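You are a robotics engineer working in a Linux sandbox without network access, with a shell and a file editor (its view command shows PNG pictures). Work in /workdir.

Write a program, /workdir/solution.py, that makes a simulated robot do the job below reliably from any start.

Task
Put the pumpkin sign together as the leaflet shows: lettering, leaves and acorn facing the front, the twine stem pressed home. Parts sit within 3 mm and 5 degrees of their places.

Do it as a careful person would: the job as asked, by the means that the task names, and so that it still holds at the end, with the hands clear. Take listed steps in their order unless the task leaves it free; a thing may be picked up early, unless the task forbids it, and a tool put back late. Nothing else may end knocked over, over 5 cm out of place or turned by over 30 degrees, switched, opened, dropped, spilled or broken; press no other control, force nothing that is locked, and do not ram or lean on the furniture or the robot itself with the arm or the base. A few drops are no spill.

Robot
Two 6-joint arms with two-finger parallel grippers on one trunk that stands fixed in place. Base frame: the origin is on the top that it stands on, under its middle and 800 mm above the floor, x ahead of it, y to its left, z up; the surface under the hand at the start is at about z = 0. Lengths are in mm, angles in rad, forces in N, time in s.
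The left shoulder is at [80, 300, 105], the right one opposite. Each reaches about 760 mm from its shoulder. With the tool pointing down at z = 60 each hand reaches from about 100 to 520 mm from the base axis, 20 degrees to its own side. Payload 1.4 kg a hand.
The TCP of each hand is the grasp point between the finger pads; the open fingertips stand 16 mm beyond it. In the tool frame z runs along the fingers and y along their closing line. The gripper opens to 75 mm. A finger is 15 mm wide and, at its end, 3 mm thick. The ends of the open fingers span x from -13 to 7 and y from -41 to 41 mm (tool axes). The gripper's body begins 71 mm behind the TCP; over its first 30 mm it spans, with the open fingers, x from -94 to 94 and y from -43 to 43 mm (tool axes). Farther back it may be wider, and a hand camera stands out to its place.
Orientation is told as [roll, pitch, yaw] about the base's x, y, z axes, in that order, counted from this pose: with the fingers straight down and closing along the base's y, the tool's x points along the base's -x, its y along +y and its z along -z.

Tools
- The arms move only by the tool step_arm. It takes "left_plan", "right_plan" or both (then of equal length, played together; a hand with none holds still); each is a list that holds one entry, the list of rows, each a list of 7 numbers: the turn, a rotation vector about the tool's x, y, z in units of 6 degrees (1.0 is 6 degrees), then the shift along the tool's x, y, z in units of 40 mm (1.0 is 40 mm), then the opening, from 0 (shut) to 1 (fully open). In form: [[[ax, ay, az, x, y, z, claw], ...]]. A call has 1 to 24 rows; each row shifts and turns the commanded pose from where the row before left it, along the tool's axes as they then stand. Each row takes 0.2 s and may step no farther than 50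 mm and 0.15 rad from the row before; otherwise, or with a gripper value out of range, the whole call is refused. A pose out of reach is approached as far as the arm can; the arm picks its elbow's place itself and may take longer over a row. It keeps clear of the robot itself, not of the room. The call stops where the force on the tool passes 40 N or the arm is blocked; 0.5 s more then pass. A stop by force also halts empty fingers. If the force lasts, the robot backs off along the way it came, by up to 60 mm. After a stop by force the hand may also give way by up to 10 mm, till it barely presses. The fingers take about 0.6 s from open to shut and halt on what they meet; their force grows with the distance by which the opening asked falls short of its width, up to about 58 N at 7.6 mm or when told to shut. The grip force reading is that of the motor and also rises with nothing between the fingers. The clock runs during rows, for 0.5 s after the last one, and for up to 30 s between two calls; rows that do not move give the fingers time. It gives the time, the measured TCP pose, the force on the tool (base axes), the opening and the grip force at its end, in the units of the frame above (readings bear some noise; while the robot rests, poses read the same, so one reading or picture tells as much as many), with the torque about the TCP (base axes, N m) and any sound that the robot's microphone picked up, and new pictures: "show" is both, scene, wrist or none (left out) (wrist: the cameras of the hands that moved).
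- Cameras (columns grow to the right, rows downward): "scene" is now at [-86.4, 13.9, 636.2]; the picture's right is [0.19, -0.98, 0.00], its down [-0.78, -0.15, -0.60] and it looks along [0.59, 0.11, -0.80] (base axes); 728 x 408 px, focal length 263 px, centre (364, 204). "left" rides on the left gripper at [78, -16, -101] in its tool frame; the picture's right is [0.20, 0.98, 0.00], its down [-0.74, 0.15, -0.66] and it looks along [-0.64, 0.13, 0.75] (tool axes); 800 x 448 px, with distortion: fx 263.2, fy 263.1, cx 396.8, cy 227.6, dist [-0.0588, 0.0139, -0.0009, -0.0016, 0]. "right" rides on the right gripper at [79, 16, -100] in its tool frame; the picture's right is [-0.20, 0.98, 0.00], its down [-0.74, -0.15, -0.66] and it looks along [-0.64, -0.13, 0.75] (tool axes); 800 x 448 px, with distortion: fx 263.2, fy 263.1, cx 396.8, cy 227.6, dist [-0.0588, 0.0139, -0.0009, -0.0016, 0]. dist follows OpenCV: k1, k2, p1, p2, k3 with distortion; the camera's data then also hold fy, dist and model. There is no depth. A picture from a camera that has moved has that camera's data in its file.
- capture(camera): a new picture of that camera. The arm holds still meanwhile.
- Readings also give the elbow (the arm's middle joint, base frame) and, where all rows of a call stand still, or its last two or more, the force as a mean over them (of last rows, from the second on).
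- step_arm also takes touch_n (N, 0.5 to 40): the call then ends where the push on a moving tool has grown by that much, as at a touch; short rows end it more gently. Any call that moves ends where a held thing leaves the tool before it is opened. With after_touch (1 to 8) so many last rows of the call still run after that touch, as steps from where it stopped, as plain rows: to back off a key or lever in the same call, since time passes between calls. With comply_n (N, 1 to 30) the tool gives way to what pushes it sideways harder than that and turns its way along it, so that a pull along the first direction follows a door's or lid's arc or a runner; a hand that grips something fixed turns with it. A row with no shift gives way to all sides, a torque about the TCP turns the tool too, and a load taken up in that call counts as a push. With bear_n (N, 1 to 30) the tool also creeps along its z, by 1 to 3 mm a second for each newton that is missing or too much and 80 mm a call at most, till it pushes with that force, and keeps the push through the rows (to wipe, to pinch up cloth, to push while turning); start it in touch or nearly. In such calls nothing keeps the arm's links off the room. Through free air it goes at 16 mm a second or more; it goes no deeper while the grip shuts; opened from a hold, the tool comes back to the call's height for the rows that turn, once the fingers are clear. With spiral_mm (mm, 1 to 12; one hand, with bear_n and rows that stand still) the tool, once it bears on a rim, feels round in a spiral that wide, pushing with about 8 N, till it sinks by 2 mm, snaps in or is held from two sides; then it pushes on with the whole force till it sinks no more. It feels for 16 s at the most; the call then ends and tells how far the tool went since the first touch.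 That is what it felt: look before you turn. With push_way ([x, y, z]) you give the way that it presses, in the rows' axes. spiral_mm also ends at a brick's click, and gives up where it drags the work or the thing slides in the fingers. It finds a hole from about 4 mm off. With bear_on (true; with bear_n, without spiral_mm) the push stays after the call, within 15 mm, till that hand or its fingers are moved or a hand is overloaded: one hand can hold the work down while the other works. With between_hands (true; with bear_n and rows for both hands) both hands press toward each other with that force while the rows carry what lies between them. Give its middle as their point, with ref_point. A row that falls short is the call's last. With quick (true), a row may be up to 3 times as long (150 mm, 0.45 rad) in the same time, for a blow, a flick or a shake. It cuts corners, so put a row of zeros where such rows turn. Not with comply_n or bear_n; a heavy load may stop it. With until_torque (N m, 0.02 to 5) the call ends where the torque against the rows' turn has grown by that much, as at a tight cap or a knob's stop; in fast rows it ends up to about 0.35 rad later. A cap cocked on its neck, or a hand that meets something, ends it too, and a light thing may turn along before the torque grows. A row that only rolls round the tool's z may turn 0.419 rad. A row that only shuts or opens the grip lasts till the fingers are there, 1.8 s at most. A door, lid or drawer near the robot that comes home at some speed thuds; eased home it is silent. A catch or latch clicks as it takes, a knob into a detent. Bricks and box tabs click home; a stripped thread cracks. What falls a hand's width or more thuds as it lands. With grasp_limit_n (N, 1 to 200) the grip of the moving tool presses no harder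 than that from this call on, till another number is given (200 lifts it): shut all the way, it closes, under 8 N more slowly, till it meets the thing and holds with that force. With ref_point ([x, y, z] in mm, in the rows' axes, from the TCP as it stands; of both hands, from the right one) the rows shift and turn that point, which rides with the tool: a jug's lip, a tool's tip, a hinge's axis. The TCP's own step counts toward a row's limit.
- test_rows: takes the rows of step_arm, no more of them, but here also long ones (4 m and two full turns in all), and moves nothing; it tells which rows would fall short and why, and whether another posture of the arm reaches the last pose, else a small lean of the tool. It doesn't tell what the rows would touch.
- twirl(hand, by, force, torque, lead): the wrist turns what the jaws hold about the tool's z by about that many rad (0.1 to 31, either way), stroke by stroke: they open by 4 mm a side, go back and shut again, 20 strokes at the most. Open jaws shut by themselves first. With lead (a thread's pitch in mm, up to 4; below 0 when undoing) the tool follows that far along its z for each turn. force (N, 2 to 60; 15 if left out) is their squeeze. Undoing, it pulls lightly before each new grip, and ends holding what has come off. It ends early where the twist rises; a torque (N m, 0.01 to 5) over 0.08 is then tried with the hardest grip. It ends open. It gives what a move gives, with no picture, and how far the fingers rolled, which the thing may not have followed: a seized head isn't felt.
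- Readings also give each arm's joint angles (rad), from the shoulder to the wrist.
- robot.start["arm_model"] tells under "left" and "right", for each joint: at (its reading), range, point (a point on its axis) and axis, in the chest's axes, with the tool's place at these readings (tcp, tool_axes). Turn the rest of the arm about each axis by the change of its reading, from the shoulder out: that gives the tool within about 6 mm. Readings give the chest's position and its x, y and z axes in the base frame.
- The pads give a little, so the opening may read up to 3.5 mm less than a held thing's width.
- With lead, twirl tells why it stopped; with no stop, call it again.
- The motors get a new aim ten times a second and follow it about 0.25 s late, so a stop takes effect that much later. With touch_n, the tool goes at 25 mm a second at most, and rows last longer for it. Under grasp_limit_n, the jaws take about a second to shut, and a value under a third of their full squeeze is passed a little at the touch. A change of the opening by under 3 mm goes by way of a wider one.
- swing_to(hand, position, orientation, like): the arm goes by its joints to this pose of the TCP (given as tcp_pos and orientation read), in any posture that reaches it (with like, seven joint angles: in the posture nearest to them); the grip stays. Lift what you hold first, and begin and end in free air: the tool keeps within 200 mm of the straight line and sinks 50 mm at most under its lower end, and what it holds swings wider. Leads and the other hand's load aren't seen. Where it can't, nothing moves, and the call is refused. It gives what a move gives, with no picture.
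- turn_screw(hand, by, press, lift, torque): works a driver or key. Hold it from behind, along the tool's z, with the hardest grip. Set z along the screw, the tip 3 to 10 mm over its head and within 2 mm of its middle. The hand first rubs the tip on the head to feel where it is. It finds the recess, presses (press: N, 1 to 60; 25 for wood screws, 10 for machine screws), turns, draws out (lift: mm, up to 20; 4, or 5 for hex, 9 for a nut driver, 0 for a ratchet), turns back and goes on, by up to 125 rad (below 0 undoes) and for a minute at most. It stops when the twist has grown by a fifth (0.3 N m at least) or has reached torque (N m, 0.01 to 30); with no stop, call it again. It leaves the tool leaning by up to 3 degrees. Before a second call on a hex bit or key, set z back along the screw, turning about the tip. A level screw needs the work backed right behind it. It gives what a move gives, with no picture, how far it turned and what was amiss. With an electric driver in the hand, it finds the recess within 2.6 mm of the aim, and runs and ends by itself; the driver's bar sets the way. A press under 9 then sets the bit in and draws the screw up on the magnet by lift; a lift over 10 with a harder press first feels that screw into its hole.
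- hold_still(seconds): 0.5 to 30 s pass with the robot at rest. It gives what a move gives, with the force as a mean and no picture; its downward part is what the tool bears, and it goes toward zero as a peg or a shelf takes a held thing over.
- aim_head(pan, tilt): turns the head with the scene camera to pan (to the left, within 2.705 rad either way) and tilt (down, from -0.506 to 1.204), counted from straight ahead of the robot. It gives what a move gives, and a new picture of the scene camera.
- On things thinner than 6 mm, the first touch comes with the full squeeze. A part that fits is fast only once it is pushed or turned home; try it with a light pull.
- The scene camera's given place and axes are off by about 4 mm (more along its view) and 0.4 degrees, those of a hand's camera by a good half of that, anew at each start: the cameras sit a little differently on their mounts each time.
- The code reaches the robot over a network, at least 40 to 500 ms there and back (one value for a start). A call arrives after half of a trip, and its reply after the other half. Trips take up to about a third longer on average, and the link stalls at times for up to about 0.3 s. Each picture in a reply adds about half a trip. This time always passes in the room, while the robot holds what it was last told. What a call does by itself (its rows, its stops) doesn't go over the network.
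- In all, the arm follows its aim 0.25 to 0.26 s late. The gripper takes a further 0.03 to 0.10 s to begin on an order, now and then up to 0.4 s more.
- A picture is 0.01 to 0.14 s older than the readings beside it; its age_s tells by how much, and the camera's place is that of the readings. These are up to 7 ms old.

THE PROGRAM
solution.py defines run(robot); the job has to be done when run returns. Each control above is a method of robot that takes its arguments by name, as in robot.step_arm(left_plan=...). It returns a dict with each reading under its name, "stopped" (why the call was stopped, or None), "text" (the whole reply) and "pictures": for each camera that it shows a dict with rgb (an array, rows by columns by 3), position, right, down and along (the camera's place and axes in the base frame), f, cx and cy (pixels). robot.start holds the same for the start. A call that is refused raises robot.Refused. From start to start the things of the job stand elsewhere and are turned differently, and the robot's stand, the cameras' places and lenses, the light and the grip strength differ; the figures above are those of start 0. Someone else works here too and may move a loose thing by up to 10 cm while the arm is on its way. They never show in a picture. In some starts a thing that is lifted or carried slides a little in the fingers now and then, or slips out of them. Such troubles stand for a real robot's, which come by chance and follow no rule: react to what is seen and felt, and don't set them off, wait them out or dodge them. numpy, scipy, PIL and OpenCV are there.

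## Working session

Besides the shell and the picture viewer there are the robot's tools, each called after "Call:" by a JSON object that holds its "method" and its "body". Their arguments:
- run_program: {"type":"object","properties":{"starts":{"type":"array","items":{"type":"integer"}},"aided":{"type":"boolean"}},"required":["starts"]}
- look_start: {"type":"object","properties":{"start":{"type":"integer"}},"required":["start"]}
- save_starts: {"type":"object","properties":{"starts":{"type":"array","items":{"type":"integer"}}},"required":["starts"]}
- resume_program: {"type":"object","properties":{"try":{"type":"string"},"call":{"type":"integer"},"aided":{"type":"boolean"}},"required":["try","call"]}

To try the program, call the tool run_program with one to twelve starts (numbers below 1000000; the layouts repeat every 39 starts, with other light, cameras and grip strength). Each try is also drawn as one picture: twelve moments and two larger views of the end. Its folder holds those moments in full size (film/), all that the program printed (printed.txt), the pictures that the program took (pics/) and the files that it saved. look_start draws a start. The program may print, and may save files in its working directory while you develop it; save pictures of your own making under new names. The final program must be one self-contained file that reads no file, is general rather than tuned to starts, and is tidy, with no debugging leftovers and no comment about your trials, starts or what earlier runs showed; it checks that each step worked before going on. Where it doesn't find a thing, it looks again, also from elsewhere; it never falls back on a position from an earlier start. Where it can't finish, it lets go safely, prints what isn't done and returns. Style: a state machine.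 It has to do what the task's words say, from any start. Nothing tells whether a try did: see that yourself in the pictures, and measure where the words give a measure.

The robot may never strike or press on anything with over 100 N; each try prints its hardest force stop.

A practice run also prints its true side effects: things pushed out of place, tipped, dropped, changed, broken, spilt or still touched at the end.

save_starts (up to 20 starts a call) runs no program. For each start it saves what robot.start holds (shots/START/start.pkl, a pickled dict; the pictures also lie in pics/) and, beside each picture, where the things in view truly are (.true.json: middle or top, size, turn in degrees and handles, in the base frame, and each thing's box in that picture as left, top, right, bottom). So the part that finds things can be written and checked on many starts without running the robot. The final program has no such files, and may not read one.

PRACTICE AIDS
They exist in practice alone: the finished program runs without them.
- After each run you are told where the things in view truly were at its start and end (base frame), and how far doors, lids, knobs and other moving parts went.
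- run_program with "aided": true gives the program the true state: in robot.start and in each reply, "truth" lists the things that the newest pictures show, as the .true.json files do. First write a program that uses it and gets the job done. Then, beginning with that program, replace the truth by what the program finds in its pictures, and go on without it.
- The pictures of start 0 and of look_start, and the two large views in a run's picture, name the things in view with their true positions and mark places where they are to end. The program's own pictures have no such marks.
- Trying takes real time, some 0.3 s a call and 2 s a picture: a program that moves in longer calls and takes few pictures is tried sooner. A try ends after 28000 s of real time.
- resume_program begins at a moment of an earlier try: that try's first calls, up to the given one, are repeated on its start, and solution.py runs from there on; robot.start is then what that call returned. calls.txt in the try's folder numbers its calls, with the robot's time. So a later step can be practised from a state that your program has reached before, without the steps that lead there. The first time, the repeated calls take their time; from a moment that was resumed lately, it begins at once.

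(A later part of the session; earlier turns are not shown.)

```bash
cd /workdir && cat src/30*.py src/40*.py
```

```text
# ---------------------------------------------------------------- the kit and the gripper

GREY, TAN, TWINE, BLUE, CREAM, PAPER, BROWN, PLAIN, DARK = range(9)
PEG = 18.0
TAB = 20.0
FOOT_TOP, REST_TOP, TRAY_TOP = 32.0, 27.0, 25.0
STEM_TOP = 46.0
HOLES = {"stem": (0.0, 0.0, 152.0), "acorn spray": (-46.0, 0.0, 160.0), "leaf spray": (46.0, 0.0, 160.0)}
LEAFLET_LEAN = 0.535
TRIMMINGS = "leaf spray", "acorn spray", "stem"
WEIGHTS = {"foot": 9.5, "board": 2.5, "stem": 0.2, "acorn spray": 0.1, "leaf spray": 0.1}


class Shape(Mesh):
    """A mesh with boxes (lowest and highest corner) that stand in for it as an obstacle."""

    def __init__(self, boxes, *lofts):
        super().__init__(*lofts)
        low, high = np.array(boxes, float).transpose(1, 0, 2)
        self.boxes, self.halves = frame(p=(low + high) / 2), (high - low) / 2
        share = np.linspace(0, 1, 12)[:, None, None]
        dots = (self.ends[:, 0] * share + self.ends[:, 1] * (1 - share)).reshape(-1, 3)
        dots = dots[np.argsort(-np.linalg.norm(dots - self.middle, axis=1))]
        self.dots = dots[np.unique(np.floor(dots * 4 / self.radius), axis=0, return_index=True)[1]]


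def block(material, length, width, radius, height):
    box = (-length / 2, -width / 2, 0), (length / 2, width / 2, height)
    return Shape([box], (material, slab(length, width, radius, height)))


def foot_shape():
    rings = slab(169.7, 77.7, 5.4, FOOT_TOP)[:-1]
    rings += [rounded(82, 19.1, 0, FOOT_TOP), rounded(82, 19.1, 0, 10), rounded(0, 0, 0, 10)]
    walls = [((-85, -39, 0), (85, -9.5, FOOT_TOP)), ((-85, 9.5, 0), (85, 39, FOOT_TOP)), ((-41, -10, 0), (41, 10, 10)),
             ((-85, -10, 0), (-41, 10, FOOT_TOP)), ((41, -10, 0), (85, 10, FOOT_TOP))]
    return Shape(walls, (GREY, rings))


def board_shape():
    """The pumpkin, lettered towards -y, with its origin under the tab."""
    half = np.array([(40, 0), (40, TAB), (69.5, TAB), (81.2, 28.7), (91, 42.2), (97.6, 56.2), (101.7, 71.3),
                     (103.2, 87.4), (102.2, 101.7), (99, 116.3), (93.3, 130.2), (84.6, 143.5), (72.9, 154.3),
                     (62, 160), (28.7, 160), (22.8, 157.3), (14.9, 152)])
    x, z = np.r_[half, half[::-1] * [-1, 1]].T
    back, front = np.c_[x, 0 * x + 9, z], np.c_[x, 0 * x - 9, z]
    boxes = [((-62, -9, TAB), (62, 9, 160)), ((-88, -9, TAB), (88, 9, 150)), ((-103, -9, 35), (103, 9, 130))]
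    holes = [(PLAIN, lathe([(3.57, 0.1), (0, 0.1)], place, 12)) for place in HOLES.values()]
    return Shape(boxes, (BROWN, capped(back, front)), *holes)


def peg():
    return PLAIN, lathe([(0, -PEG), (2, -PEG), (3, 1 - PEG), (3, 0)], sides=12)


def stem_shape():
    """The twine stem, with its origin where the peg begins."""
    body = lathe([(0, 0), (11.6, 0), (8.65, STEM_TOP), (0, STEM_TOP)])
    return Shape([((-11, -11, 0), (11, 11, STEM_TOP))], (TWINE, body), peg())


def spray_shape(material, side):
    """Three maple leaves that fan out to one side of a collar; the cream ones bear an acorn."""
    half = np.array([(0, -3, 39.1), (4.7, -2, 31.3), (7, -1.4, 25.7), (12.2, -2.2, 26.6), (8.7, -0.4, 9.6),
                     (23, -3.1, 18.1), (21.7, -3, 10.1), (28.2, -4.6, 11.6), (20.6, -2.2, 0.2),
                     (23.4, -3.1, -2.5), (12.8, -0.7, -8.1), (15.2, -1.5, -13.3), (0, 0.5, -11.8)])
    rim = np.r_[half, half[-2:0:-1] * [-1, 1, 1]] @ spin(0, -0.026).T
    lofts = [peg(), (TWINE, lathe([(0, 0), (7.55, 0), (7.55, 14), (0, 14)], sides=14))]
    for angle, scale, stalk, depth in (0.087, 1, 18.1, -1.3), (0.505, 0.96, 18.4, 0.95), (0.939, 0.924, 19, 3.45):
        leaf = (np.array([0 * rim, rim * scale]) + (0, depth, stalk)) @ spin(1, angle).T
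        lofts.append((material, (leaf + (0, 0, 14)) * (side, 1, 1)))
    boxes = [((-2.7, -2.7, -PEG), (2.7, 2.7, 0)), ((-6.8, -6.8, 0), (6.8, 6.8, 14)),
             ((9.5 * side - 34.5, -6, 18), (9.5 * side + 34.5, 4, 68)), ((26 * side - 13, 0, 8), (26 * side + 13, 3, 18))]
    if material == CREAM:
        nut = [(0, 13.7), (4, 17.2), (7.9, 21.4), (9.3, 31.4), (10.5, 33.8), (9.4, 39.5), (0, 39.6)]
        lofts.append((PLAIN, lathe(nut, (-2.8, -12.1, 0), 12)))
        boxes.append(((-12, -22, 16), (7, 0, 39)))
    return Shape(boxes, *lofts)


def leaflet_shape():
    """The leaflet's sheet in its own plane, with the stand behind it."""
    rim = np.array([(-210, 0, 0), (210, 0, 0), (210, 0, 303), (-210, 0, 303)], float)
    return Shape([((-210, 0, -30), (210, 166, 303))], (PAPER, [0 * rim + rim.mean(0), rim]))


def finger_shape(side):
    """One finger in the tool's axes, with its pad at y = 0."""
    cuts = [(-62, -97, 2.3, 25), (-54, -97, 2, 24.7), (-30, -45, 2, 14.4), (-11.6, -25.3, 0, 7.2),
            (0, -17.5, 0, 5.1), (12, -7, 0, 3), (15.5, -3.5, 0, 2.4)]
    rings = np.array([[(7.3, inner, z), (7.3, outer, z), (back, min(outer, inner + 12), z), (back, inner, z)]
                      for z, back, inner, outer in cuts])
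    return Mesh((DARK, capped(*rings[:, ::side] * (1, side, 1))))


def finger_pair(width):
    return Mesh(*((DARK, np.array(FINGERS[side].lofts[0][1]) + side * width / 2 * Y) for side in FINGERS))


FOOT, BOARD, STEM, LEAFLET = foot_shape(), board_shape(), stem_shape(), leaflet_shape()
ACORN_SPRAY, LEAF_SPRAY = spray_shape(CREAM, -1), spray_shape(BLUE, 1)
REST, TRAY = block(TAN, 220, 120, 7.5, REST_TOP), block(TAN, 170, 190, 7.6, TRAY_TOP)
LADEN_REST = Mesh(*REST.lofts, (BROWN, np.array(BOARD.lofts[0][1]) + (REST_TOP - TAB) * Z))
FINGERS = {side: finger_shape(side) for side in (1, -1)}
PALM = Mesh((DARK, np.array(slab(110, 92, 0, 38)) + (-45, 0, -90)))

HAND_MIDDLE, HAND_WEIGHT = (-25, 0, -125), 12.0

# Balls (x, y, z, radius) that cover a finger, and the rest of the hand.
FINGER_BALLS = np.array([(5, 1.3, 13.5, 2.3), (-2, 1.3, 13.5, 2.3), (4, 2, 6, 3), (-9, 2, 6, 3), (4, 3, -3, 4),
                         (-16, 3, -3, 4), (2, 4, -14, 6), (-23, 4, -14, 6), (0, 7, -28, 9), (-18, 7, -28, 9),
                         (-36, 7, -28, 9), (-3, 13, -50, 14), (-30, 13, -50, 14), (-58, 11, -48, 14),
                         (-86, 12, -56, 14)])
HAND_BALLS = np.array([(x, y, -74, 21) for x in (-10, -45, -82) for y in (-27, 0, 27)]
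                      + [(-44, 0, -105, 36), (-44, 0, -135, 36), (10, 0, -108, 14), (45, 0, -108, 18)], float)


class Habit(NamedTuple):
    """How a thing shows from afar (colour, its middle and size) and the ways that it may lie on a surface."""
    mesh: Mesh
    material: int
    anchor: tuple
    size: float
    stances: np.ndarray
    rise: float = 0.3
    tilt: float = 0.002

    def looseness(self, T, slide, turn):
        """The covariance of a pose T that is free to slide and turn on the table."""
        level = frame(T[:3, :3].T, self.anchor)
        rise, tilt = (min(self.rise, 0.5), min(self.tilt, 0.04)) if T[2, 2] > 0.99 else (self.rise, self.tilt)
        return sigmas_about(level, (slide, slide, rise), (tilt, tilt, turn))


def all_round(poses, yaws=np.arange(12) * math.pi / 6):
    return np.array([turned(2, yaw) @ T for T in poses for yaw in yaws])


def tumbled(shape, count=40):
    """The shape resting on the table in all manner of tilts."""
    k = np.arange(count) + 0.5
    poses = turned(0, np.arccos(1 - 2 * k / count)) @ turned(2, k * 2.39996)
    return [shift(z=-carry(T, shape.points)[:, 2].min()) @ T for T in poses]


def resting(up, height):
    """The pose in which a thing's own direction up points upwards."""
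    return shift(z=height) @ frame(rot(unit(np.cross(up, Z)) * angle_between(up, Z)))


def spray_stances(shape, *usual):
    fine = np.arange(24) * math.pi / 12
    return np.r_[all_round(tumbled(shape)), all_round([np.eye(4), *usual], fine)]


HALF_TURN = np.arange(9) * math.pi / 9
HABITS = {
    "leaflet": Habit(LEAFLET, PAPER, (0, 0, 150), 300,
                     all_round([shift(z=3) @ turned(0, -LEAFLET_LEAN)], (-1.8, -1.57, -1.3)), 4, 0.015),
    "tray": Habit(TRAY, TAN, (0, 0, 20), 150, all_round([np.eye(4)], HALF_TURN - math.pi)),
    "rest": Habit(LADEN_REST, TAN, (0, -25, 20), 130, all_round([np.eye(4)], HALF_TURN - math.pi)),
    "foot": Habit(FOOT, GREY, (0, 0, 25), 100, all_round([np.eye(4)], HALF_TURN - math.pi)),
    "board": Habit(BOARD, BROWN, (0, 0, 90), 150,
                   all_round([shift(z=14) @ turned(0, side * math.pi / 2) for side in (1, -1)]), 10, 0.12),
    "stem": Habit(STEM, TWINE, (0, 0, 22), 30, np.r_[
        all_round([shift(z=11.6) @ turned(0, 1.635)]), [np.eye(4), shift(z=PEG), shift(z=STEM_TOP) @ turned(0, math.pi)]],
        2, 0.05),
    "acorn spray": Habit(ACORN_SPRAY, CREAM, (-9, 0, 42), 50, spray_stances(
        ACORN_SPRAY, resting((-0.64, 0.71, 0.3), 9), resting((0.34, 0.85, 0.41), 11), resting((0, -1, -0.16), 9.7)),
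        5, 0.2),
    "leaf spray": Habit(LEAF_SPRAY, BLUE, (9, 0, 42), 50, spray_stances(LEAF_SPRAY), 5, 0.2),
}


# ---------------------------------------------------------------- what is known, and how well

def sigmas(shifts, turns):
    """The covariance of a step with these deviations (one number, or one for each axis)."""
    return np.diag(np.r_[shifts * np.ones(3), turns * np.ones(3)] ** 2)


def sigmas_about(pivot, shifts, turns):
    """The same for a step along and about the axes of pivot, a pose in the body's frame."""
    return adjoint(pivot) @ sigmas(shifts, turns) @ adjoint(pivot).T


class Belief:
    """A Kalman filter over joint offsets, camera mounts and the things' poses, six unknowns each."""

    def __init__(self):
        self.cov = np.zeros((0, 0))
        self.owners = []

    def reserve(self, cov, correct):
        """Adds six unknowns; correct(step) applies what is learnt about them."""
        self.cov = block_diag(self.cov, cov)
        self.owners.append(correct)
        return slice(len(self.cov) - 6, len(self.cov))

    def rows(self, slot=slice(0, 0)):
        H = np.zeros((6, len(self.cov)))
        H[:, slot] = np.eye(6)[:, :slot.stop - slot.start]
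        return H

    def spread(self, H):
        return H @ self.cov @ H.T

    def redefine(self, slot, H, noise):
        """The unknowns in slot become H times all the unknowns, plus noise."""
        F = np.eye(len(self.cov))
        F[slot] = H
        self.cov = F @ self.cov @ F.T
        self.cov[slot, slot] += noise

    def learn(self, H, information, pull):
        """Takes in a measurement of H times the unknowns; pull is information times its value."""
        shared = self.cov @ H.T
        gain = shared @ np.linalg.inv(np.eye(6) + information @ H @ shared)
        for correct, step in zip(self.owners, (gain @ pull).reshape(-1, 6)):
            correct(step)
        self.cov = self.cov - gain @ information @ shared.T
        self.cov = (self.cov + self.cov.T) / 2


class Body:
    """Something with an uncertain pose, fixed to a parent or, without one, to the table."""

    def __init__(self, belief, parent, local, cov):
        self.belief, self.parent, self.local = belief, parent, local
        self.slot = belief.reserve(cov, self.correct)

    def correct(self, step):
        self.local = self.local @ nudge(step)

    def pose(self):
        return self.parent.pose() @ self.local if self.parent else self.local

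    def sway(self):
        """How the pose, in its own axes, depends on the unknowns."""
        own = self.belief.rows(self.slot)
        return own + adjoint(inv(self.local)) @ self.parent.sway() if self.parent else own

    def seen_from(self, other):
        """The pose relative to another body, and how it depends on the unknowns."""
        if other is None:
            return self.pose(), self.sway()
        T = inv(other.pose()) @ self.pose()
        return T, self.sway() - adjoint(inv(T)) @ other.sway()

    def fix_to(self, parent, cov):
        """From now on it rides with parent; cov is how much it may have moved in the change."""
        self.local, H = self.seen_from(parent)
        self.parent = parent
        self.belief.redefine(self.slot, H, cov)

    def loosen(self, cov):
        self.fix_to(self.parent, cov)

    def restart(self, T, cov, host=None):
        """Forgets the past: it stands at T, in the frame of its host if it has one."""
        self.parent, self.local = host, T
        self.belief.redefine(self.slot, self.belief.rows(), cov)

    def assume(self, T, cov, host=None):
        """Takes in that it stands at T, in the host's frame if there is one."""
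        now, H = self.seen_from(host)
        information = np.linalg.inv(cov)
        self.belief.learn(H, information, information @ step_between(now, T))


class Thing(Body):
    """A thing of the job. Its play is how far it may shift unseen where it now is."""

    def __init__(self, belief, name, shape):
        super().__init__(belief, None, np.eye(4), sigmas(1, 0.01))
        self.name, self.shape, self.known, self.play = name, shape, False, sigmas(1, 0.01)
        self.flops, self.dropped_at = [], None

    def reverse(self):
        """Swaps the names of the two ends of a thing that looks the same either way round."""
        self.local = self.local @ turned(2, math.pi)
        self.belief.redefine(self.slot, adjoint(turned(2, math.pi)) @ self.belief.rows(self.slot), 0)

    def middle(self):
        return carry(self.pose(), self.shape.middle)

    def bottom(self):
        return carry(self.pose(), self.shape.points)[:, 2].min()
```

```bash
cd /workdir && cat src/80*.py
```

```text
# ---------------------------------------------------------------- looking about

TILT = 0.97
FROM_ABOVE = (-0.5, 0, 1), (0.3, 0, 1)


class Eyes:
    """Takes the cameras to where they see things, and keeps the belief up to date."""

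    def __init__(self, robot, belief, room):
        self.robot, self.belief, self.room, self.things = robot, belief, room, room.things
        self.hands = {arm: Camera(belief, arm.name, robot.start["pictures"][arm.name], arm) for arm in room.arms}
        self.head, self.last_hand, self.qualities = None, None, Counter()

    def aim_head(self):
        self.head = Camera(self.belief, "scene", self.robot.aim_head(pan=0.0, tilt=TILT)["pictures"]["scene"])

    def look(self, arm=None):
        """A picture from a hand or, without one, from the head, checked against all known things."""
        if any(each.stirred for each in self.room.arms):
            reply, self.qualities = self.robot.hold_still(seconds=0.5), Counter()
            for each in self.room.arms:
                each.read(reply)
                each.stirred = False
                each.check_load()
        camera, self.last_hand = self.hands[arm] if arm else self.head, arm or self.last_hand
        view = View(camera, self.robot.capture(camera=camera.name)["pictures"][camera.name], self.room)
        for thing in self.things.values():
            near = np.linalg.norm(thing.middle() - camera.pose()[:3, 3]) < 280
            rival = self.qualities[thing] - 0.05
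            if not thing.known or (thing.name in TRIMMINGS and not near) or not view.follow(thing, rival):
                continue
            if isinstance(thing.parent, Arm):
                view.regain(thing, rival)
            elif thing.parent is None and thing.name not in TRIMMINGS:
                view.discover(thing, self.near(view, thing, carry(thing.pose(), HABITS[thing.name].anchor), 130)[:2])
        self.qualities |= {thing: sighting.quality() for thing, sighting in view.seen.items()}
        return view

    @staticmethod
    def near(view, thing, place, within):
        """The spots of the thing's colour on rays that pass near a place."""
        spots, eye = view.spots(thing, 20), view.camera.pose()[:3, 3]
        return spots[np.linalg.norm(np.cross(unit(spots - eye), place - eye), axis=1) < within]

    def stow(self, arm):
        """Draws an arm back, out of the other's way and of the head's view."""
        posture = STOWED * (arm.side * (0.3 if arm.load else 1), 1, 1, 1, 1, 1)
        if np.abs(arm.joints() - posture).max() > 0.1:
            self.room.travel(arm, posture)

    def station(self, arm, target, distance, sides, about=()):
        """Takes a hand's camera to where it sees target from one of the sides. Tells whether it could."""
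        floor = 0 if all(thing.known for thing in self.things.values()) else 55
        for side in sides:
            postures = self.room.vantages(self.hands[arm], target, distance, np.array(side), about, floor)
            for posture, berth in zip(postures, (ROOMY, ROOMY, 15, 15)):
                path = self.room.route(arm, posture, [berth])
                if path:
                    arm.follow(path)
                    arm.grip(0)
                    return True
        return False

    def visit(self, target, distance, sides, about=(), arms=None):
        """A view of target from the nearer hand that is free, or None."""
        for arm in sorted(arms or self.room.arms, key=lambda arm: arm.side * (40 - target[1])):
            if not arm.load:
                self.stow(self.room.other(arm))
                if self.station(arm, target, distance, sides, about):
                    return self.look(arm)
        return None

    def confirm(self, thing, arms=None):
        """Whether a close look from one side or another shows the thing where it is thought to be."""
        for sides in FROM_ABOVE, ((-0.4, 0.7, 1), (0.4, 0.7, 1)), ((-0.4, -0.7, 1), (0.4, -0.7, 1)):
            view = self.visit(thing.middle(), 175 if thing.name in TRIMMINGS else 260, sides, (thing, thing.parent), arms)
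            if view and thing in view.seen:
                return True
        return False

    def overviews(self, hints):
        """Views of the work place: from the head, then from the hands, of the hints and ever farther afield."""
        for arm in self.room.arms:
            self.stow(arm)
        yield self.look()
        tray = self.things["tray"]
        middle = tray.middle() if tray.known else np.array([300, -150, 0])
        stops = [(hint * (1, 1, 0), (-0.2, 0, 1)) for hint in hints]
        stops += [(middle + offset, side) for offset, side in (
            ((70, 0, 0), (-0.2, 0, 1)), ((120, -140, 0), (-0.3, 0.3, 1)), ((40, 170, 0), (-0.2, 0, 1)),
            ((-110, 0, 0), (0, 0.4, 1)), ((220, -90, 0), (-0.4, -0.4, 1)), ((60, 420, 0), (-0.4, -0.2, 1)),
            ((0, -190, 0), (-0.4, -0.3, 1)))]
        for place, side in stops:
            view = self.visit(place, 320, [side], (tray,))
            if view:
                yield view

    def find(self, things, hints=()):
        """Looks all over the work place for those of the things that are not known."""
        tried = {thing: [] for thing in things}
        for view in self.overviews(hints):
            leads = []
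            for thing in (thing for thing in things if not thing.known):
                if thing.name in TRIMMINGS:
                    leads += self.leads(view, thing)[:2]
                else:
                    view.discover(thing, view.spots(thing, 3))
            for _, place, thing in sorted(leads, key=lambda lead: -lead[0]):
                if not thing.known and all(np.linalg.norm((place - other)[:2]) > 25 for other in tried[thing]):
                    tried[thing].append(place)
                    self.inspect(thing, place)
            if all(thing.known for thing in things):
                return
        raise Trouble("not to be seen: " + ", ".join(thing.name for thing in things if not thing.known))

    @staticmethod
    def leads(view, thing):
        """Where a distant view suggests that a trimming lies: (likeness, place, thing), the best first."""
        leads = []
        for spot in view.spots(thing, 5):
            for sighting, _, _ in view.guesses(thing, [spot], 4)[:1]:
                if sighting.rating > 0.02 * sighting.length and sighting.share > 0.4:
                    place = carry(view.camera.pose() @ sighting.pose, HABITS[thing.name].anchor)
                    leads.append((sighting.rating / sighting.length, place, thing))
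        return sorted(leads, key=lambda lead: -lead[0])

    def inspect(self, thing, place):
        """Takes close-ups of a place until two in a row agree on how a trimming lies there."""
        tray, misses, thing.known = self.things["tray"], 0, False
        log("inspect", thing.name, place)
        for side in (-0.6, 0, 1), (-0.4, -0.7, 1), (-0.4, 0.7, 1), (0.1, 0, 1), (-1.2, 0, 1):
            before = thing.middle() if thing.known else None
            view = self.visit(place, 175, [side], (thing, tray))
            if view is None:
                continue
            if before is None:
                view.discover(thing, self.near(view, thing, place, 80)[:2])
            if thing not in view.seen:
                misses += 1
                if misses > 2 * thing.known + 1:
                    break
            elif before is not None and np.linalg.norm(before - thing.middle()) < 12:
                if self.room.bears(thing, thing.pose(), TRAY_TOP) and thing.middle()[2] > TRAY_TOP:
                    thing.fix_to(tray, sigmas(0.1, 0.001))
                return True
            else:
                place = thing.middle()
        thing.known = False
        return False
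```

```bash
cd /workdir && cat src/85*.py
```

```text
# ---------------------------------------------------------------- handling

class Hands:
    """Picks parts up, passes them over and sets them down."""

    def __init__(self, room, eyes):
        self.room, self.eyes = room, eyes

    def reach(self, arm, T):
        self.room.travel(arm, arm.kinematics.inverse(T))

    def take(self, arm, part, grasp):
        """Closes in on the part, correcting by sight, and shuts the fingers on it.

        Seen edge-on a part may not show; that ends the first try only, and it is then looked at afresh.
        """
        planned, offered = part.pose(), isinstance(part.parent, Arm)
        wary = not offered and len(part.flops) < 2
        arm.grip(grasp.opening)
        self.reach(arm, planned @ grasp.pose @ shift(z=-APPROACH))
        for back in (APPROACH - 5, 22, 8)[not offered:]:
            if part in self.eyes.look(arm).missed and wary and part in self.eyes.look(arm).missed:
                raise Trouble(f"the {part.name} is not where it was")
            if np.linalg.norm(carry(planned, part.shape.middle) - part.middle()) > (40 if offered else 15):
                raise Trouble(f"the {part.name} has moved")
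            arm.settle(part.pose() @ grasp.pose @ shift(z=-back), within=1.5, slack=2, tries=3)
        arm.settle(part.pose() @ grasp.pose, within=1.2, tries=4)
        miss = step_between(part.pose() @ grasp.pose, arm.pose())
        if np.linalg.norm(miss[:3]) > 6:
            raise Trouble(f"the {arm.name} hand does not get to the {part.name}")
        arm.grip(0)
        log("take", arm.name, part.name, "width", arm.width, grasp.width, "miss", miss)
        if not arm.holds(grasp):
            arm.grip(grasp.opening)
            raise Trouble(f"the {arm.name} hand has not caught the {part.name}")

    @staticmethod
    def hold(arm, part, grasp):
        """Notes that the part now rides in this hand."""
        part.restart(inv(grasp.pose), sigmas_about(grasp.pose, (1.5, 1, 1.5), 0.05), arm)
        part.play = sigmas_about(grasp.pose, (2.5, 1, 2.5), (0.08, 0.15, 0.08))
        arm.load, arm.grasp = part, grasp

    @staticmethod
    def let_go(arm):
        """Takes the strain out of the arm and opens the fingers."""
        arm.exert(arm.effort[0], 0)
        arm.slide(arm.pose())
        arm.load = None
        arm.grip(arm.grasp.opening)

    @staticmethod
    def back_off(arm):
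        start = arm.pose()
        for back in 12, APPROACH:
            arm.slide(start @ shift(z=-back))

    def look_at_load(self, arm):
        """Sees how a part sits in the fingers; the head sees the board's face better than the hand does."""
        self.eyes.look(arm)
        if arm.load.name == "board":
            self.eyes.look()

    def lift(self, arm):
        """Raises what the hand holds straight up, and on by as much as that has slid down in the fingers."""
        part = arm.load
        goal = part.bottom() + RISE[part.name]
        for _ in range(3):
            start, rise = arm.pose(), goal - part.bottom()
            if rise < 4:
                break
            arm.bear()
            for height in np.arange(4, rise, 8):
                arm.slide(shift(z=height) @ start)
            arm.settle(shift(z=rise + 2) @ start, within=2.5, slack=9, tries=3)
            log("lifted", (arm.pose() - start)[:3, 3], arm.force, arm.width)
            self.look_at_load(arm)

    def grab(self, arm, part, grasp):
        part.flops.append((arm, part.pose() @ grasp.pose))
        self.eyes.stow(self.room.other(arm))
        self.take(arm, part, grasp)
        self.hold(arm, part, grasp)
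        part.flops.pop()

    def hand_over(self, giver, grasp, T):
        part, taker = giver.load, self.room.other(giver)
        self.eyes.stow(taker)
        self.reach(giver, T @ inv(part.local))
        giver.settle(T @ inv(part.local), within=3, tries=2)
        self.look_at_load(giver)
        faces = [unit(way * T[:3, 1] + 0.5 * Z - 0.3 * (T @ grasp.pose)[:3, 2]) for way in (1, -1)]
        for sides in sorted(faces, key=lambda face: -face[2]), [-(T @ grasp.pose)[:3, 2]], [Z]:
            distance = 260 if part.name == "board" else 150
            if self.eyes.station(taker, part.middle(), distance, sides, (part,)) and part in self.eyes.look(taker).seen:
                break
        self.take(taker, part, grasp)
        self.let_go(giver)
        self.hold(taker, part, grasp)
        taker.bear()
        self.back_off(giver)
        self.eyes.look(giver)
        self.eyes.look(taker)

    def set_down(self, arm, T):
        """Puts what the hand holds on the table, at T."""
        part, habit = arm.load, HABITS[arm.load.name]
        self.reach(arm, shift(z=RISE[part.name]) @ T @ inv(part.local))
        self.eyes.look(arm)
        arm.settle(shift(z=7) @ T @ inv(part.local), part.local[:3, 3], 2, tries=3)
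        arm.slide(shift(z=-1) @ T @ inv(part.local), pace=0.1)
        arm.exert(arm.effort[0], -0.5)
        arm.slide(shift(z=-3) @ T @ inv(part.local), pace=0.1)
        log("set down", step_between(T, part.pose()), arm.force)
        self.let_go(arm)
        T = nearest_stance(T, part.pose(), habit.anchor)
        part.restart(T, habit.looseness(T, 4, 0.06))
        part.play = habit.looseness(T, 6, 0.12)
        self.back_off(arm)
        self.eyes.look(arm)

    def twist(self, arm, T):
        """Turns a held trimming in the hole that it stands in, until it stands as T does."""
        part, start = arm.load, arm.load.pose()
        turn = wrap(yaw_of(T) - yaw_of(start))
        for angle in np.linspace(0, turn, int(abs(turn) / 0.2) + 2)[1:]:
            arm.slide(shift(z=1) @ start @ turned(2, angle) @ inv(part.local))
        self.let_go(arm)
        habit = HABITS[part.name]
        T = nearest_stance(T, part.pose(), (0, 0, 0))
        part.restart(T, habit.looseness(T, 2, 0.1))
        part.play = habit.looseness(T, 6, 0.12)
        self.back_off(arm)
        self.eyes.look(arm)

    def disengage(self, arm):
        """Brings a hand clear of what it was at, and lets go of the idea of a load that has slipped out."""
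        part, arm.bound_for = arm.load, ()
        if part and not arm.holds(arm.grasp):
            part.fix_to(None, part.play)
            part.known, part.dropped_at, arm.load = False, part.middle(), None
        arm.bear()
        if not arm.load and arm.width > arm.opening + 1.5:
            arm.grip(min(arm.width + 16, FULL_OPENING))
        here, gap = arm.pose(), self.room.gap(arm, arm.joints())
        ways = [here @ shift(z=-APPROACH), shift(z=30) @ here, shift(z=15) @ here]
        for T in ways[bool(arm.load):] if gap < ROOMY or part else ():
            q = arm.kinematics.inverse(T)
            if arm.kinematics.slack(q) > 0.02 and self.room.gap(arm, q) > min(gap - 2, ROOMY):
                arm.slide(blend(here, T, 3)[0])
                arm.slide(T)
                break


class Fitting:
    """Puts a held part's peg or tab into its host, where it rests at seat. The other hand watches."""

    def __init__(self, hands, arm, host, seat):
        self.hands, self.eyes, self.arm, self.host, self.seat = hands, hands.eyes, arm, host, seat
        self.part, self.watcher = arm.load, hands.room.other(arm)
        self.is_board = self.part.name == "board"
        self.depth, self.tip = (TAB, np.zeros(3)) if self.is_board else (PEG, -PEG * Z)
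        self.drift, arm.heard = np.zeros(2), ""

    def tool(self, height, aside=(0, 0)):
        """The tool's pose that has the part so high above its seat."""
        return self.host.pose() @ shift(*aside, height) @ self.seat @ inv(self.part.local)

    def offset(self):
        """Where the tip is, counted from where it is to end."""
        return carry(self.part.seen_from(self.host)[0], self.tip) - carry(self.seat, self.tip)

    def watch(self):
        """Looks through both hands' cameras. Gives the things that either has seen."""
        seen = {*self.eyes.look(self.watcher).seen, *self.eyes.look(self.arm).seen}
        log("   at", self.offset(), np.degrees(step_between(self.seat, self.part.seen_from(self.host)[0])[3:]), self.arm.force)
        return seen

    def post_watcher(self):
        """Finds the watcher a place from which it sees both the part and the host."""
        arm, side = self.arm, self.watcher.side
        arm.bound_for = arm.kinematics.inverse(np.array([self.tool(0), self.tool(0) @ shift(z=-APPROACH)]))
        mouth = carry(self.host.pose() @ self.seat, self.tip + (self.depth + 12) * Z)
        sides = [(1, 0, 0.7), (1, 0.7 * side, 0.8), (-1, 0, 0.5), (-0.6, side, 0.7)]
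        for first in range(len(sides)):
            if not self.eyes.station(self.watcher, mouth, 200 if self.is_board else 135, sides[first:], (self.host, self.part)):
                break
            log("watcher", self.eyes.hands[self.watcher].pose()[:3, 3] - mouth)
            if {self.part, self.host} <= set(self.eyes.look(self.watcher).seen):
                break
        arm.bound_for = ()

    def approach(self):
        self.eyes.stow(self.watcher)
        self.eyes.look()
        path = self.hands.room.route(self.arm, self.arm.kinematics.inverse(self.tool(self.depth + 70)), [ROOMY])
        if path:
            self.arm.follow(path)
            self.hands.look_at_load(self.arm)
        above = self.tool(self.depth + 22)
        self.hands.reach(self.arm, above)
        self.arm.settle(above, within=3, slack=5, tries=2)
        self.post_watcher()
        if self.is_board:
            self.eyes.look()
        if self.part not in self.watch():
            raise Trouble(f"the {self.part.name} is not to be seen in the hand")
        if np.linalg.norm(self.offset()[:2]) > 25:
            raise Trouble(f"the {self.host.name} has moved")
        self.arm.settle(self.tool(self.depth + 11), carry(self.part.local, self.tip), 1.5, 3, 3)
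        self.watch()

    def enter(self, aside):
        """Lines up just over the mouth and comes down lightly; on the rim it circles. Tells whether it is in."""
        arm = self.arm
        for _ in range(3):
            arm.settle(self.tool(self.depth + 2.5, aside), carry(self.part.local, self.tip), 0.6, 2.5)
            self.watch()
            if np.linalg.norm(self.offset()[:2] - aside) < 0.8:
                break
        bias = self.drift
        for step, sunk in enumerate([-0.5, 2, 4.5] + [7] * 11):
            circling = max(min(step - 3, 1.5), 0) * np.array([math.cos(2.2 * step), math.sin(2.2 * step)])
            arm.slide(self.tool(self.depth - sunk, aside + bias + circling))
            error = aside - self.offset()[:2]
            log("  down", sunk, self.offset(), bias, arm.force)
            if step == 1:
                self.drift = np.clip(0.5 * self.drift + 0.5 * (bias + error), -2, 2)
            if self.offset()[2] < self.depth - 4.5:
                break
            bias = np.clip(bias + 0.4 * error, -4, 4)
        self.touched()
        return self.inside()

    def inside(self):
        return self.offset()[2] < self.depth - 3.5 and np.linalg.norm(self.offset()[:2]) < 5

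    def touched(self):
        """Looks afresh, since contact may have shifted the part in the fingers."""
        self.arm.shake(1, 0.002)
        self.part.loosen(self.part.play / 9)
        self.watch()

    def insert(self):
        self.approach()
        for aside in np.array([(0, 0), (0, 0), (0, 0), (0, 0.8), (0, -0.8), (1, 0), (-1, 0), (0, 1.6), (0, -1.6)]):
            if self.enter(aside):
                break
        else:
            raise Trouble(f"the {self.part.name} does not go in")
        for height in np.arange(min(self.offset()[2], self.depth - 5) - 3, 2, -3):
            self.arm.slide(self.tool(height))
            log("  in", height, self.offset(), self.arm.force)

    def press(self):
        """Squares the part up and pushes it ever harder until it is home; the stem snaps in there."""
        arm, part = self.arm, self.part
        self.touched()
        arm.slide(self.tool(2))
        for force in (3, 6, 10, 15) if part.name == "stem" else (3, 6, 9):
            arm.exert(carry(part.local, self.tip), -force)
            arm.slide(self.tool(0))
            log("  push", force, self.offset(), arm.force)
            self.touched()
            if self.offset()[2] < 1 and (part.name != "stem" or (arm.heard and force > 3)):
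                break

    def release(self):
        """Lets go of the part in its hole and looks at how it sits."""
        arm, part = self.arm, self.part
        self.hands.let_go(arm)
        pivot = frame(p=self.tip + self.depth / 2 * Z)
        part.play = sigmas_about(pivot, (1, 1, 3), (0.04, 0.04, 0.02 if self.is_board else 0.2))
        part.restart(self.seat, part.play / 4, self.host)
        self.hands.back_off(arm)
        self.watch()
```

```bash
cd /workdir && cat src/90*.py; cat dev/tail.py; cat dev/build.sh
```

```text
# ---------------------------------------------------------------- the job

SHAPES = {"tray": TRAY, "foot": FOOT, "rest": REST, "board": BOARD, "leaf spray": LEAF_SPRAY,
          "acorn spray": ACORN_SPRAY, "stem": STEM, "leaflet": LEAFLET}
ORDER = "foot", "board", "stem", "acorn spray", "leaf spray"
FACING_FRONT = -math.pi / 2
MOST_TROUBLES = 10


class Job:
    """The state machine. Each state does one step and returns the next state."""

    def __init__(self, robot):
        belief = Belief()
        self.arms = [Arm(robot, belief, name) for name in ("left", "right")]
        self.things = {name: Thing(belief, name, shape) for name, shape in SHAPES.items()}
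        self.room = Room(self.arms, self.things, np.random.default_rng(0))
        self.eyes = Eyes(robot, belief, self.room)
        self.hands = Hands(self.room, self.eyes)
        self.parts = [self.things[name] for name in ORDER]
        self.foot, self.board = self.parts[:2]
        self.site, self.part, self.stopover, self.fitting, self.reviewed = None, None, None, None, False
        self.detours, self.adjustments = Counter(), Counter()

    def run(self, first=None):
        state, troubles = first or self.wake, 0
        while state:
            checkpoint(self, state)
            try:
                state = state()
            except Trouble as trouble:
                print(trouble)
                log("TROUBLE", trouble)
                troubles += 1
                state = self.recover if troubles < MOST_TROUBLES else self.give_up if troubles < MOST_TROUBLES + 3 else None
        left = [part.name for part in self.parts if not self.in_place(part)]
        print("Not in place: " + ", ".join(left) if left else "The sign is put together.")

    # ------------------------------------------------------------ where the parts belong

    def host(self, part):
        return self.foot if part is self.board else self.board

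    def seats(self, part):
        """The part's poses on its host that are right."""
        if part is self.board:
            return [shift(z=FOOT_TOP - TAB)]
        turns = np.arange(12) * math.pi / 6 if part.name == "stem" else [0]
        return [shift(*HOLES[part.name]) @ turned(2, turn) for turn in turns]

    def planner(self, part):
        """Plans for the part's way to the sign, as that stands or is going to stand."""
        if part is self.foot:
            return Planner(self.room, part, [self.site, self.site @ turned(2, math.pi)])
        host, scene = self.host(part), {}
        if not self.in_place(self.foot):
            scene[self.foot] = self.site
        if host is self.board and host.parent is not self.foot:
            scene[self.board] = self.site @ shift(z=FOOT_TOP - TAB)
        return Planner(self.room, part, [scene.get(host, host.pose()) @ seat for seat in self.seats(part)], scene)

    def ease(self, part):
        """The merit of bringing the part to the site; for a trimming, of its last step alone."""
        planner = self.planner(part)
        if part.name in TRIMMINGS:
            return max(0, *(merits.max() for merits in planner.placeable.values()))
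        return (planner.best_pick(part.pose()) or [-1])[0]

    def in_place(self, part):
        if not part.known or isinstance(part.parent, Arm) or self.site is None:
            return False
        if part is self.foot:
            T = inv(self.site) @ part.pose()
            return self.board.parent is part or (np.linalg.norm(T[:2, 3]) < 14 and abs(T[1, 0]) < 0.12)
        if part.parent is not self.host(part):
            return False
        T = inv(self.seats(part)[0]) @ part.local
        turn = angle_between(T[:3, 2], Z) if part.name == "stem" else np.linalg.norm(rotvec(T[:3, :3]))
        log("   misfit", part.name, T[:3, 3], math.degrees(turn))
        return np.linalg.norm(T[:3, 3]) < 2.3 and turn < math.radians(4)

    def due(self):
        """The first part in the leaflet's order that still needs work, or None."""
        return next((part for part in self.parts if not self.in_place(part) and self.adjustments[part] < 3), None)

    def in_the_way(self, part):
        """Whether a trimming lies on the site, or the sign there would put it out of reach."""
        if part.parent or self.board.parent is self.foot or self.detours[part] >= 3:
            return False
        gap = box_gaps(carry(part.pose(), part.shape.dots), self.site @ FOOT.boxes, FOOT.halves).min()
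        return gap < 12 or (gap < 160 and not self.planner(part).best_pick(part.pose(), 1.2))

    def locate(self, part):
        """Makes sure where the part is."""
        if not (part.known and self.eyes.confirm(part)):
            self.search_for(part)
        part.dropped_at = None

    def search_for(self, part):
        """Looks where the part is likeliest, which for the board is in either slot, and then everywhere."""
        hint, part.known = part.middle(), False
        for host in (self.things["rest"], self.foot) if part is self.board else ():
            part.play = sigmas((1, 0.5, 0.5), (0.04, 0.01, 0.01))
            part.restart(self.seats(part)[0] if host is self.foot else shift(z=REST_TOP - TAB), part.play, host)
            part.known = True
            if self.eyes.confirm(part):
                return
            part.known = False
        if part.name not in TRIMMINGS or not self.eyes.inspect(part, hint * (1, 1, 0) + 20 * Z):
            self.eyes.find([part], [hint])

    # ------------------------------------------------------------ the states

    def wake(self):
        self.eyes.aim_head()
        for arm in self.arms:
            arm.follow(arm.way_up() + [STOWED * (arm.side, 1, 1, 1, 1, 1)])
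            self.eyes.look(arm).check_fingers()
            arm.grip(0)
        return self.survey

    def survey(self):
        self.eyes.find([self.things[name] for name in ("foot", "tray", "rest", "leaflet")])
        self.locate(self.board)
        self.eyes.find([self.things[name] for name in TRIMMINGS])
        return self.lay_out

    def lay_out(self):
        """Picks a roomy site between the arms to which they can bring every part."""
        x, y = grid(np.arange(130, 400, 10), np.arange(-50, 151, 10))
        sites = upright(x, y, 0, 0 * x + FACING_FRONT)
        fixed, loose = (self.room.elbow_room(carry(sites, FOOT.dots), ignore) for ignore in (self.parts, [self.foot]))
        merits = np.minimum(fixed, 25) / 12 + np.clip(loose, 0, 25) / 80 - np.abs(x - 240) / 320 - np.abs(y) / 130
        tried = {}
        for k in best_first(merits):
            if len(tried) > 11 or merits[k] < max(tried.values(), default=NEVER):
                break
            if all(math.hypot(x[k] - x[j], y[k] - y[j]) > 35 for j in tried):
                self.site = sites[k]
                tried[k] = merits[k] - sum(max(2 - self.ease(part), 0) for part in self.parts)
                log("   site", x[k], y[k], merits[k], tried[k])
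        self.site = sites[max(tried, key=tried.get)]
        log("site", self.site[:3, 3])
        return self.choose

    def choose(self):
        """Takes the parts in the leaflet's order, once nothing lies in the way."""
        if self.site is None:
            return self.survey if self.eyes.head else self.wake
        held = [part for part in self.parts if isinstance(part.parent, Arm)]
        if held and not (held == [self.board] and self.due() is self.foot and len(self.foot.flops) < 2):
            self.part = held[0]
            return self.deliver
        for part in self.parts:
            if not part.known:
                self.locate(part)
        if self.foot.pose()[0, 1] < 0 and self.board.parent is not self.foot:
            self.foot.reverse()
        self.part = next((part for part in self.parts[2:] if self.in_the_way(part)), None)
        if self.part:
            return self.move_aside
        self.part = self.due()
        if self.part is None:
            return self.finish if self.reviewed else self.review
        self.reviewed = False
        return self.adjust if self.part is not self.foot and self.part.parent is self.host(self.part) else self.fetch

    def grab(self, arm, grasp):
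        if self.eyes.last_hand is not arm:
            self.eyes.visit(self.part.middle(), 220, FROM_ABOVE, (self.part, self.part.parent), [arm])
        self.hands.grab(arm, self.part, grasp)

    def fetch(self):
        part = self.part
        self.locate(part)
        pick = self.planner(part).best_pick(part.pose())
        log("pick", pick and (pick[0], pick[1].name, pick[2].width))
        if part.name in TRIMMINGS and self.detours[part] < 3 and (pick is None or pick[0] < 1.5 - 0.5 * self.detours[part]):
            return self.move_aside
        if pick is None:
            for arm in self.arms:
                if arm.load:
                    self.put_away(arm)
            raise Trouble(f"there is no way to pick up the {part.name}")
        self.grab(*pick[1:])
        self.hands.lift(pick[1])
        return self.deliver

    def move_aside(self):
        """Turns a trimming in its hole or lays it elsewhere, so that it can be had; or else its neighbour."""
        part = self.part
        self.detours[part] += 1
        self.locate(part)
        T, planner = part.pose(), self.planner(part)
        stands = T[2, 2] > 0.98 and T[2, 3] > PEG
        places = T @ turned(2, np.outer((0.5, 0.9, 1.2, 1.5), (1, -1)).ravel()) if stands else self.room.parkings(part, [T], self.site)
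        pick = None if self.in_the_way(part) else planner.best_pick(T)
        detour = planner.detour(places, pick[0] + 0.3 if pick else 0.6)
        log("detour", detour and (detour[0].name, detour[1].width, detour[2][:3, 3]))
        if detour is None:
            near = [other for other in self.parts[2:] if other is not part and other.parent is None
                    and np.linalg.norm(other.middle() - part.middle()) < 110 and self.detours[other] < 3]
            self.part = near[0] if near else part
            return self.move_aside if near else self.choose
        arm, grasp, place = detour
        self.grab(arm, grasp)
        if stands:
            self.hands.twist(arm, place)
            return self.choose
        self.hands.lift(arm)
        self.stopover = place
        return self.deliver

    def deliver(self):
        """Takes the held part one step on: to its place, to the other hand or to a stopover."""
        part, arm = self.part, self.part.parent
        stopover, self.stopover = self.stopover, None
        if stopover is not None or part is not self.due():
            self.put_away(arm) if stopover is None else self.hands.set_down(arm, stopover)
            return self.choose
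        planner, held = self.planner(part), arm.grasp._replace(pose=inv(part.local))
        merits = np.maximum(planner.placing(arm, [held]), planner.placing(arm, [arm.grasp]) - 1)[:, 0]
        log("deliver", merits.max())
        for _, grasp, T in planner.meetings(arm, held, max(0.9, merits.max() + HANDOVER)) if part is not self.foot else ():
            if self.room.route(arm, arm.kinematics.inverse(T @ held.pose)):
                self.hands.hand_over(arm, grasp, T)
                return self.deliver
        if merits.max() == NEVER:
            self.put_away(arm)
            raise Trouble(f"the {part.name} cannot be put in place as it is held")
        if part is self.foot:
            self.hands.set_down(arm, planner.goals[merits.argmax()])
            return self.choose
        self.fitting = Fitting(self.hands, arm, self.host(part), self.seats(part)[merits.argmax()])
        return self.insert

    def insert(self):
        self.fitting.insert()
        return self.press

    def press(self):
        self.fitting.press()
        return self.release

    def release(self):
        fitting, self.fitting = self.fitting, None
        fitting.release()
        return self.choose

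    def put_away(self, arm):
        """Frees the hand: the board goes back to its rest, another part to an open place on the table."""
        part = arm.load
        if part is self.board:
            fitting = Fitting(self.hands, arm, self.things["rest"], shift(z=REST_TOP - TAB))
            fitting.insert()
            fitting.press()
            return fitting.release()
        places = self.room.parkings(part, HABITS[part.name].stances, self.site)
        places = places[arm.kinematics.slack(arm.kinematics.inverse(places @ inv(part.local))) > 0.15][:60]
        merits = Planner(self.room, part, [part.pose()]).merits
        ratings = [merits(arm, T, [arm.grasp])[0] for T in places]
        if max(ratings, default=NEVER) == NEVER:
            raise Trouble(f"there is no place to lay the {part.name}")
        self.hands.set_down(arm, places[np.argmax(ratings)])

    def adjust(self):
        """Takes hold again of a part that is in its hole but does not sit right, and presses it home."""
        part = self.part
        self.locate(part)
        if self.in_place(part) or part.parent is not self.host(part):
            return self.choose
        self.adjustments[part] += 1
        planner = Planner(self.room, part, [part.pose()])
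        seat = min(self.seats(part), key=lambda seat: abs(wrap(yaw_of(seat) - yaw_of(part.local))))
        for hand, k in ranked(planner.picking(part.pose())[:, :len(planner.holds)])[:1]:
            self.grab(self.arms[hand], planner.holds[k])
            self.fitting = Fitting(self.hands, self.arms[hand], self.host(part), seat)
            self.fitting.post_watcher()
            return self.press
        raise Trouble(f"there is no way to take hold of the {part.name} again")

    def review(self):
        """Looks the finished sign over."""
        for part in self.parts[1:]:
            part.loosen(part.play / 4)
            self.locate(part)
        self.reviewed = True
        return self.choose

    def recover(self):
        """Frees the hands; a part that is in its hole stays there."""
        fitting, self.fitting = self.fitting, None
        for arm in self.arms:
            arm.adrift = True
        if fitting and fitting.arm.holds(fitting.arm.grasp) and fitting.inside():
            fitting.release()
        for arm in sorted(self.arms, key=lambda arm: bool(arm.load)):
            self.hands.disengage(arm)
            if not arm.load:
                self.eyes.stow(arm)
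        return self.choose

    def give_up(self):
        self.recover()
        for arm in self.arms:
            if arm.load:
                self.put_away(arm)
        return self.finish

    def finish(self):
        for arm in self.arms:
            self.eyes.stow(arm)


def run(robot):
    Job(robot).run()


# ================= dev only
import pickle, time, traceback, io, base64, zlib, sys
np.set_printoptions(suppress=True,linewidth=190,precision=2)
T0=time.time(); CLOCK=[0,0]; LOGF=[]; SPENT={}
def log(*a):
    if not LOGF: LOGF.append(open('log.txt','w'))
    print('%4d %3d'%tuple(CLOCK),*[round(float(x),2) if isinstance(x,(float,np.floating)) else x for x in a],file=LOGF[0],flush=True)
class Log:
    def __init__(s,r): s.r=r; s.start=r.start; s.Refused=r.Refused; s.pic=None; s.calls=[]
    def __getattr__(s,n):
        f=getattr(s.r,n)
        def g(**k):
            t0=time.time(); CLOCK[0]+=1; r=f(**k); SPENT[n]=SPENT.get(n,0)+time.time()-t0; CLOCK[1]=r.get('t',CLOCK[1]); s.last=r
            if n=='capture': s.pic=r['pictures'][k['camera']]
            else: s.calls.append((CLOCK[0],n,k,{a:b for a,b in r.items() if a not in('pictures','truth')}))
            if r.get('stopped') or r.get('heard') or 'out of reach' in r.get('text',''): log('!!',r.get('stopped'),r.get('heard'),'out of reach' in r.get('text',''))
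            return r
        return g
_look=Eyes.look; LOOKS=[]
def look(self,arm=None,*args,**kw):
    before={t:t.seen_from(arm)[0] for t in self.things.values() if t.known}
    v=_look(self,arm,*args,**kw); n=len(LOOKS)
    state=dict(cov=self.belief.cov.astype('f4'),cam=v.camera.name,wood=v.camera.wood,camlocal=v.camera.local,things={k:(t.known,t.parent and t.parent.name,t.local,t.play) for k,t in self.things.items()},arms=[(a.angles,a.offsets,a.stance,a.width) for a in self.room.arms],mounts=[(a.kinematics.base,a.kinematics.tilt,a.effort) for a in self.room.arms],pic={k:x for k,x in self.robot.pic.items() if k!='rgb'},jpg=cv2.imencode('.png',self.robot.pic['rgb'])[1],call=CLOCK[0])
    LOOKS.append(state)
    log('   look',n,v.camera.name,' '.join('%s:%.2f/%.2f/%.1f'%(t.name[:5].strip(),s.support,s.rating/s.length,np.linalg.norm(carry(before[t],t.shape.middle)-carry(t.seen_from(arm)[0],t.shape.middle))) for t,s in v.seen.items() if t in before),'MISSED '+','.join(t.name for t in v.missed) if v.missed else '')
    return v
Eyes.look=look
class Keeper(pickle.Pickler):
    def persistent_id(s,o):
        if isinstance(o,Log): return 'robot'
        if isinstance(o,type) and globals().get(o.__name__) is o: return o.__name__
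        if isinstance(o,Mesh): return next(k for k,v in globals().items() if v is o)
def checkpoint(job,state):
    log('STATE',state.__name__,job.part and job.part.name)
    f=io.BytesIO(); Keeper(f).dump((job,state.__name__,list(CLOCK))); open('ck%d_%s.bin'%(CLOCK[0],state.__name__),'wb').write(zlib.compress(f.getvalue()))
def run(robot):
    robot=Log(robot); first=()
    if 'RESUME' in globals():
        u=pickle.Unpickler(io.BytesIO(zlib.decompress(base64.b64decode(RESUME)))); u.persistent_load=lambda k:robot if k=='robot' else globals()[k]
        job,name,CLOCK[:]=u.load(); first=(getattr(job,name),); robot.start=None
    else: job=Job(robot)
    try: job.run(*first)
    except Exception: traceback.print_exc(file=sys.stdout); log(traceback.format_exc())
    finally:
        pickle.dump((robot.start,LOOKS,robot.calls),open('looks.pkl','wb')); print('real %.0f cpu %.0f'%(time.time()-T0,time.process_time()),{k:round(v) for k,v in SPENT.items()})
cd /workdir; cat src/*.py dev/tail.py > solution.py
if [ -n "$1" ]; then f=$(ls runs/$1*/ck$2_*.bin | head -1); echo $f; echo "RESUME='$(base64 -w0 $f)'" >> solution.py; fi
python -c "import solution"
```

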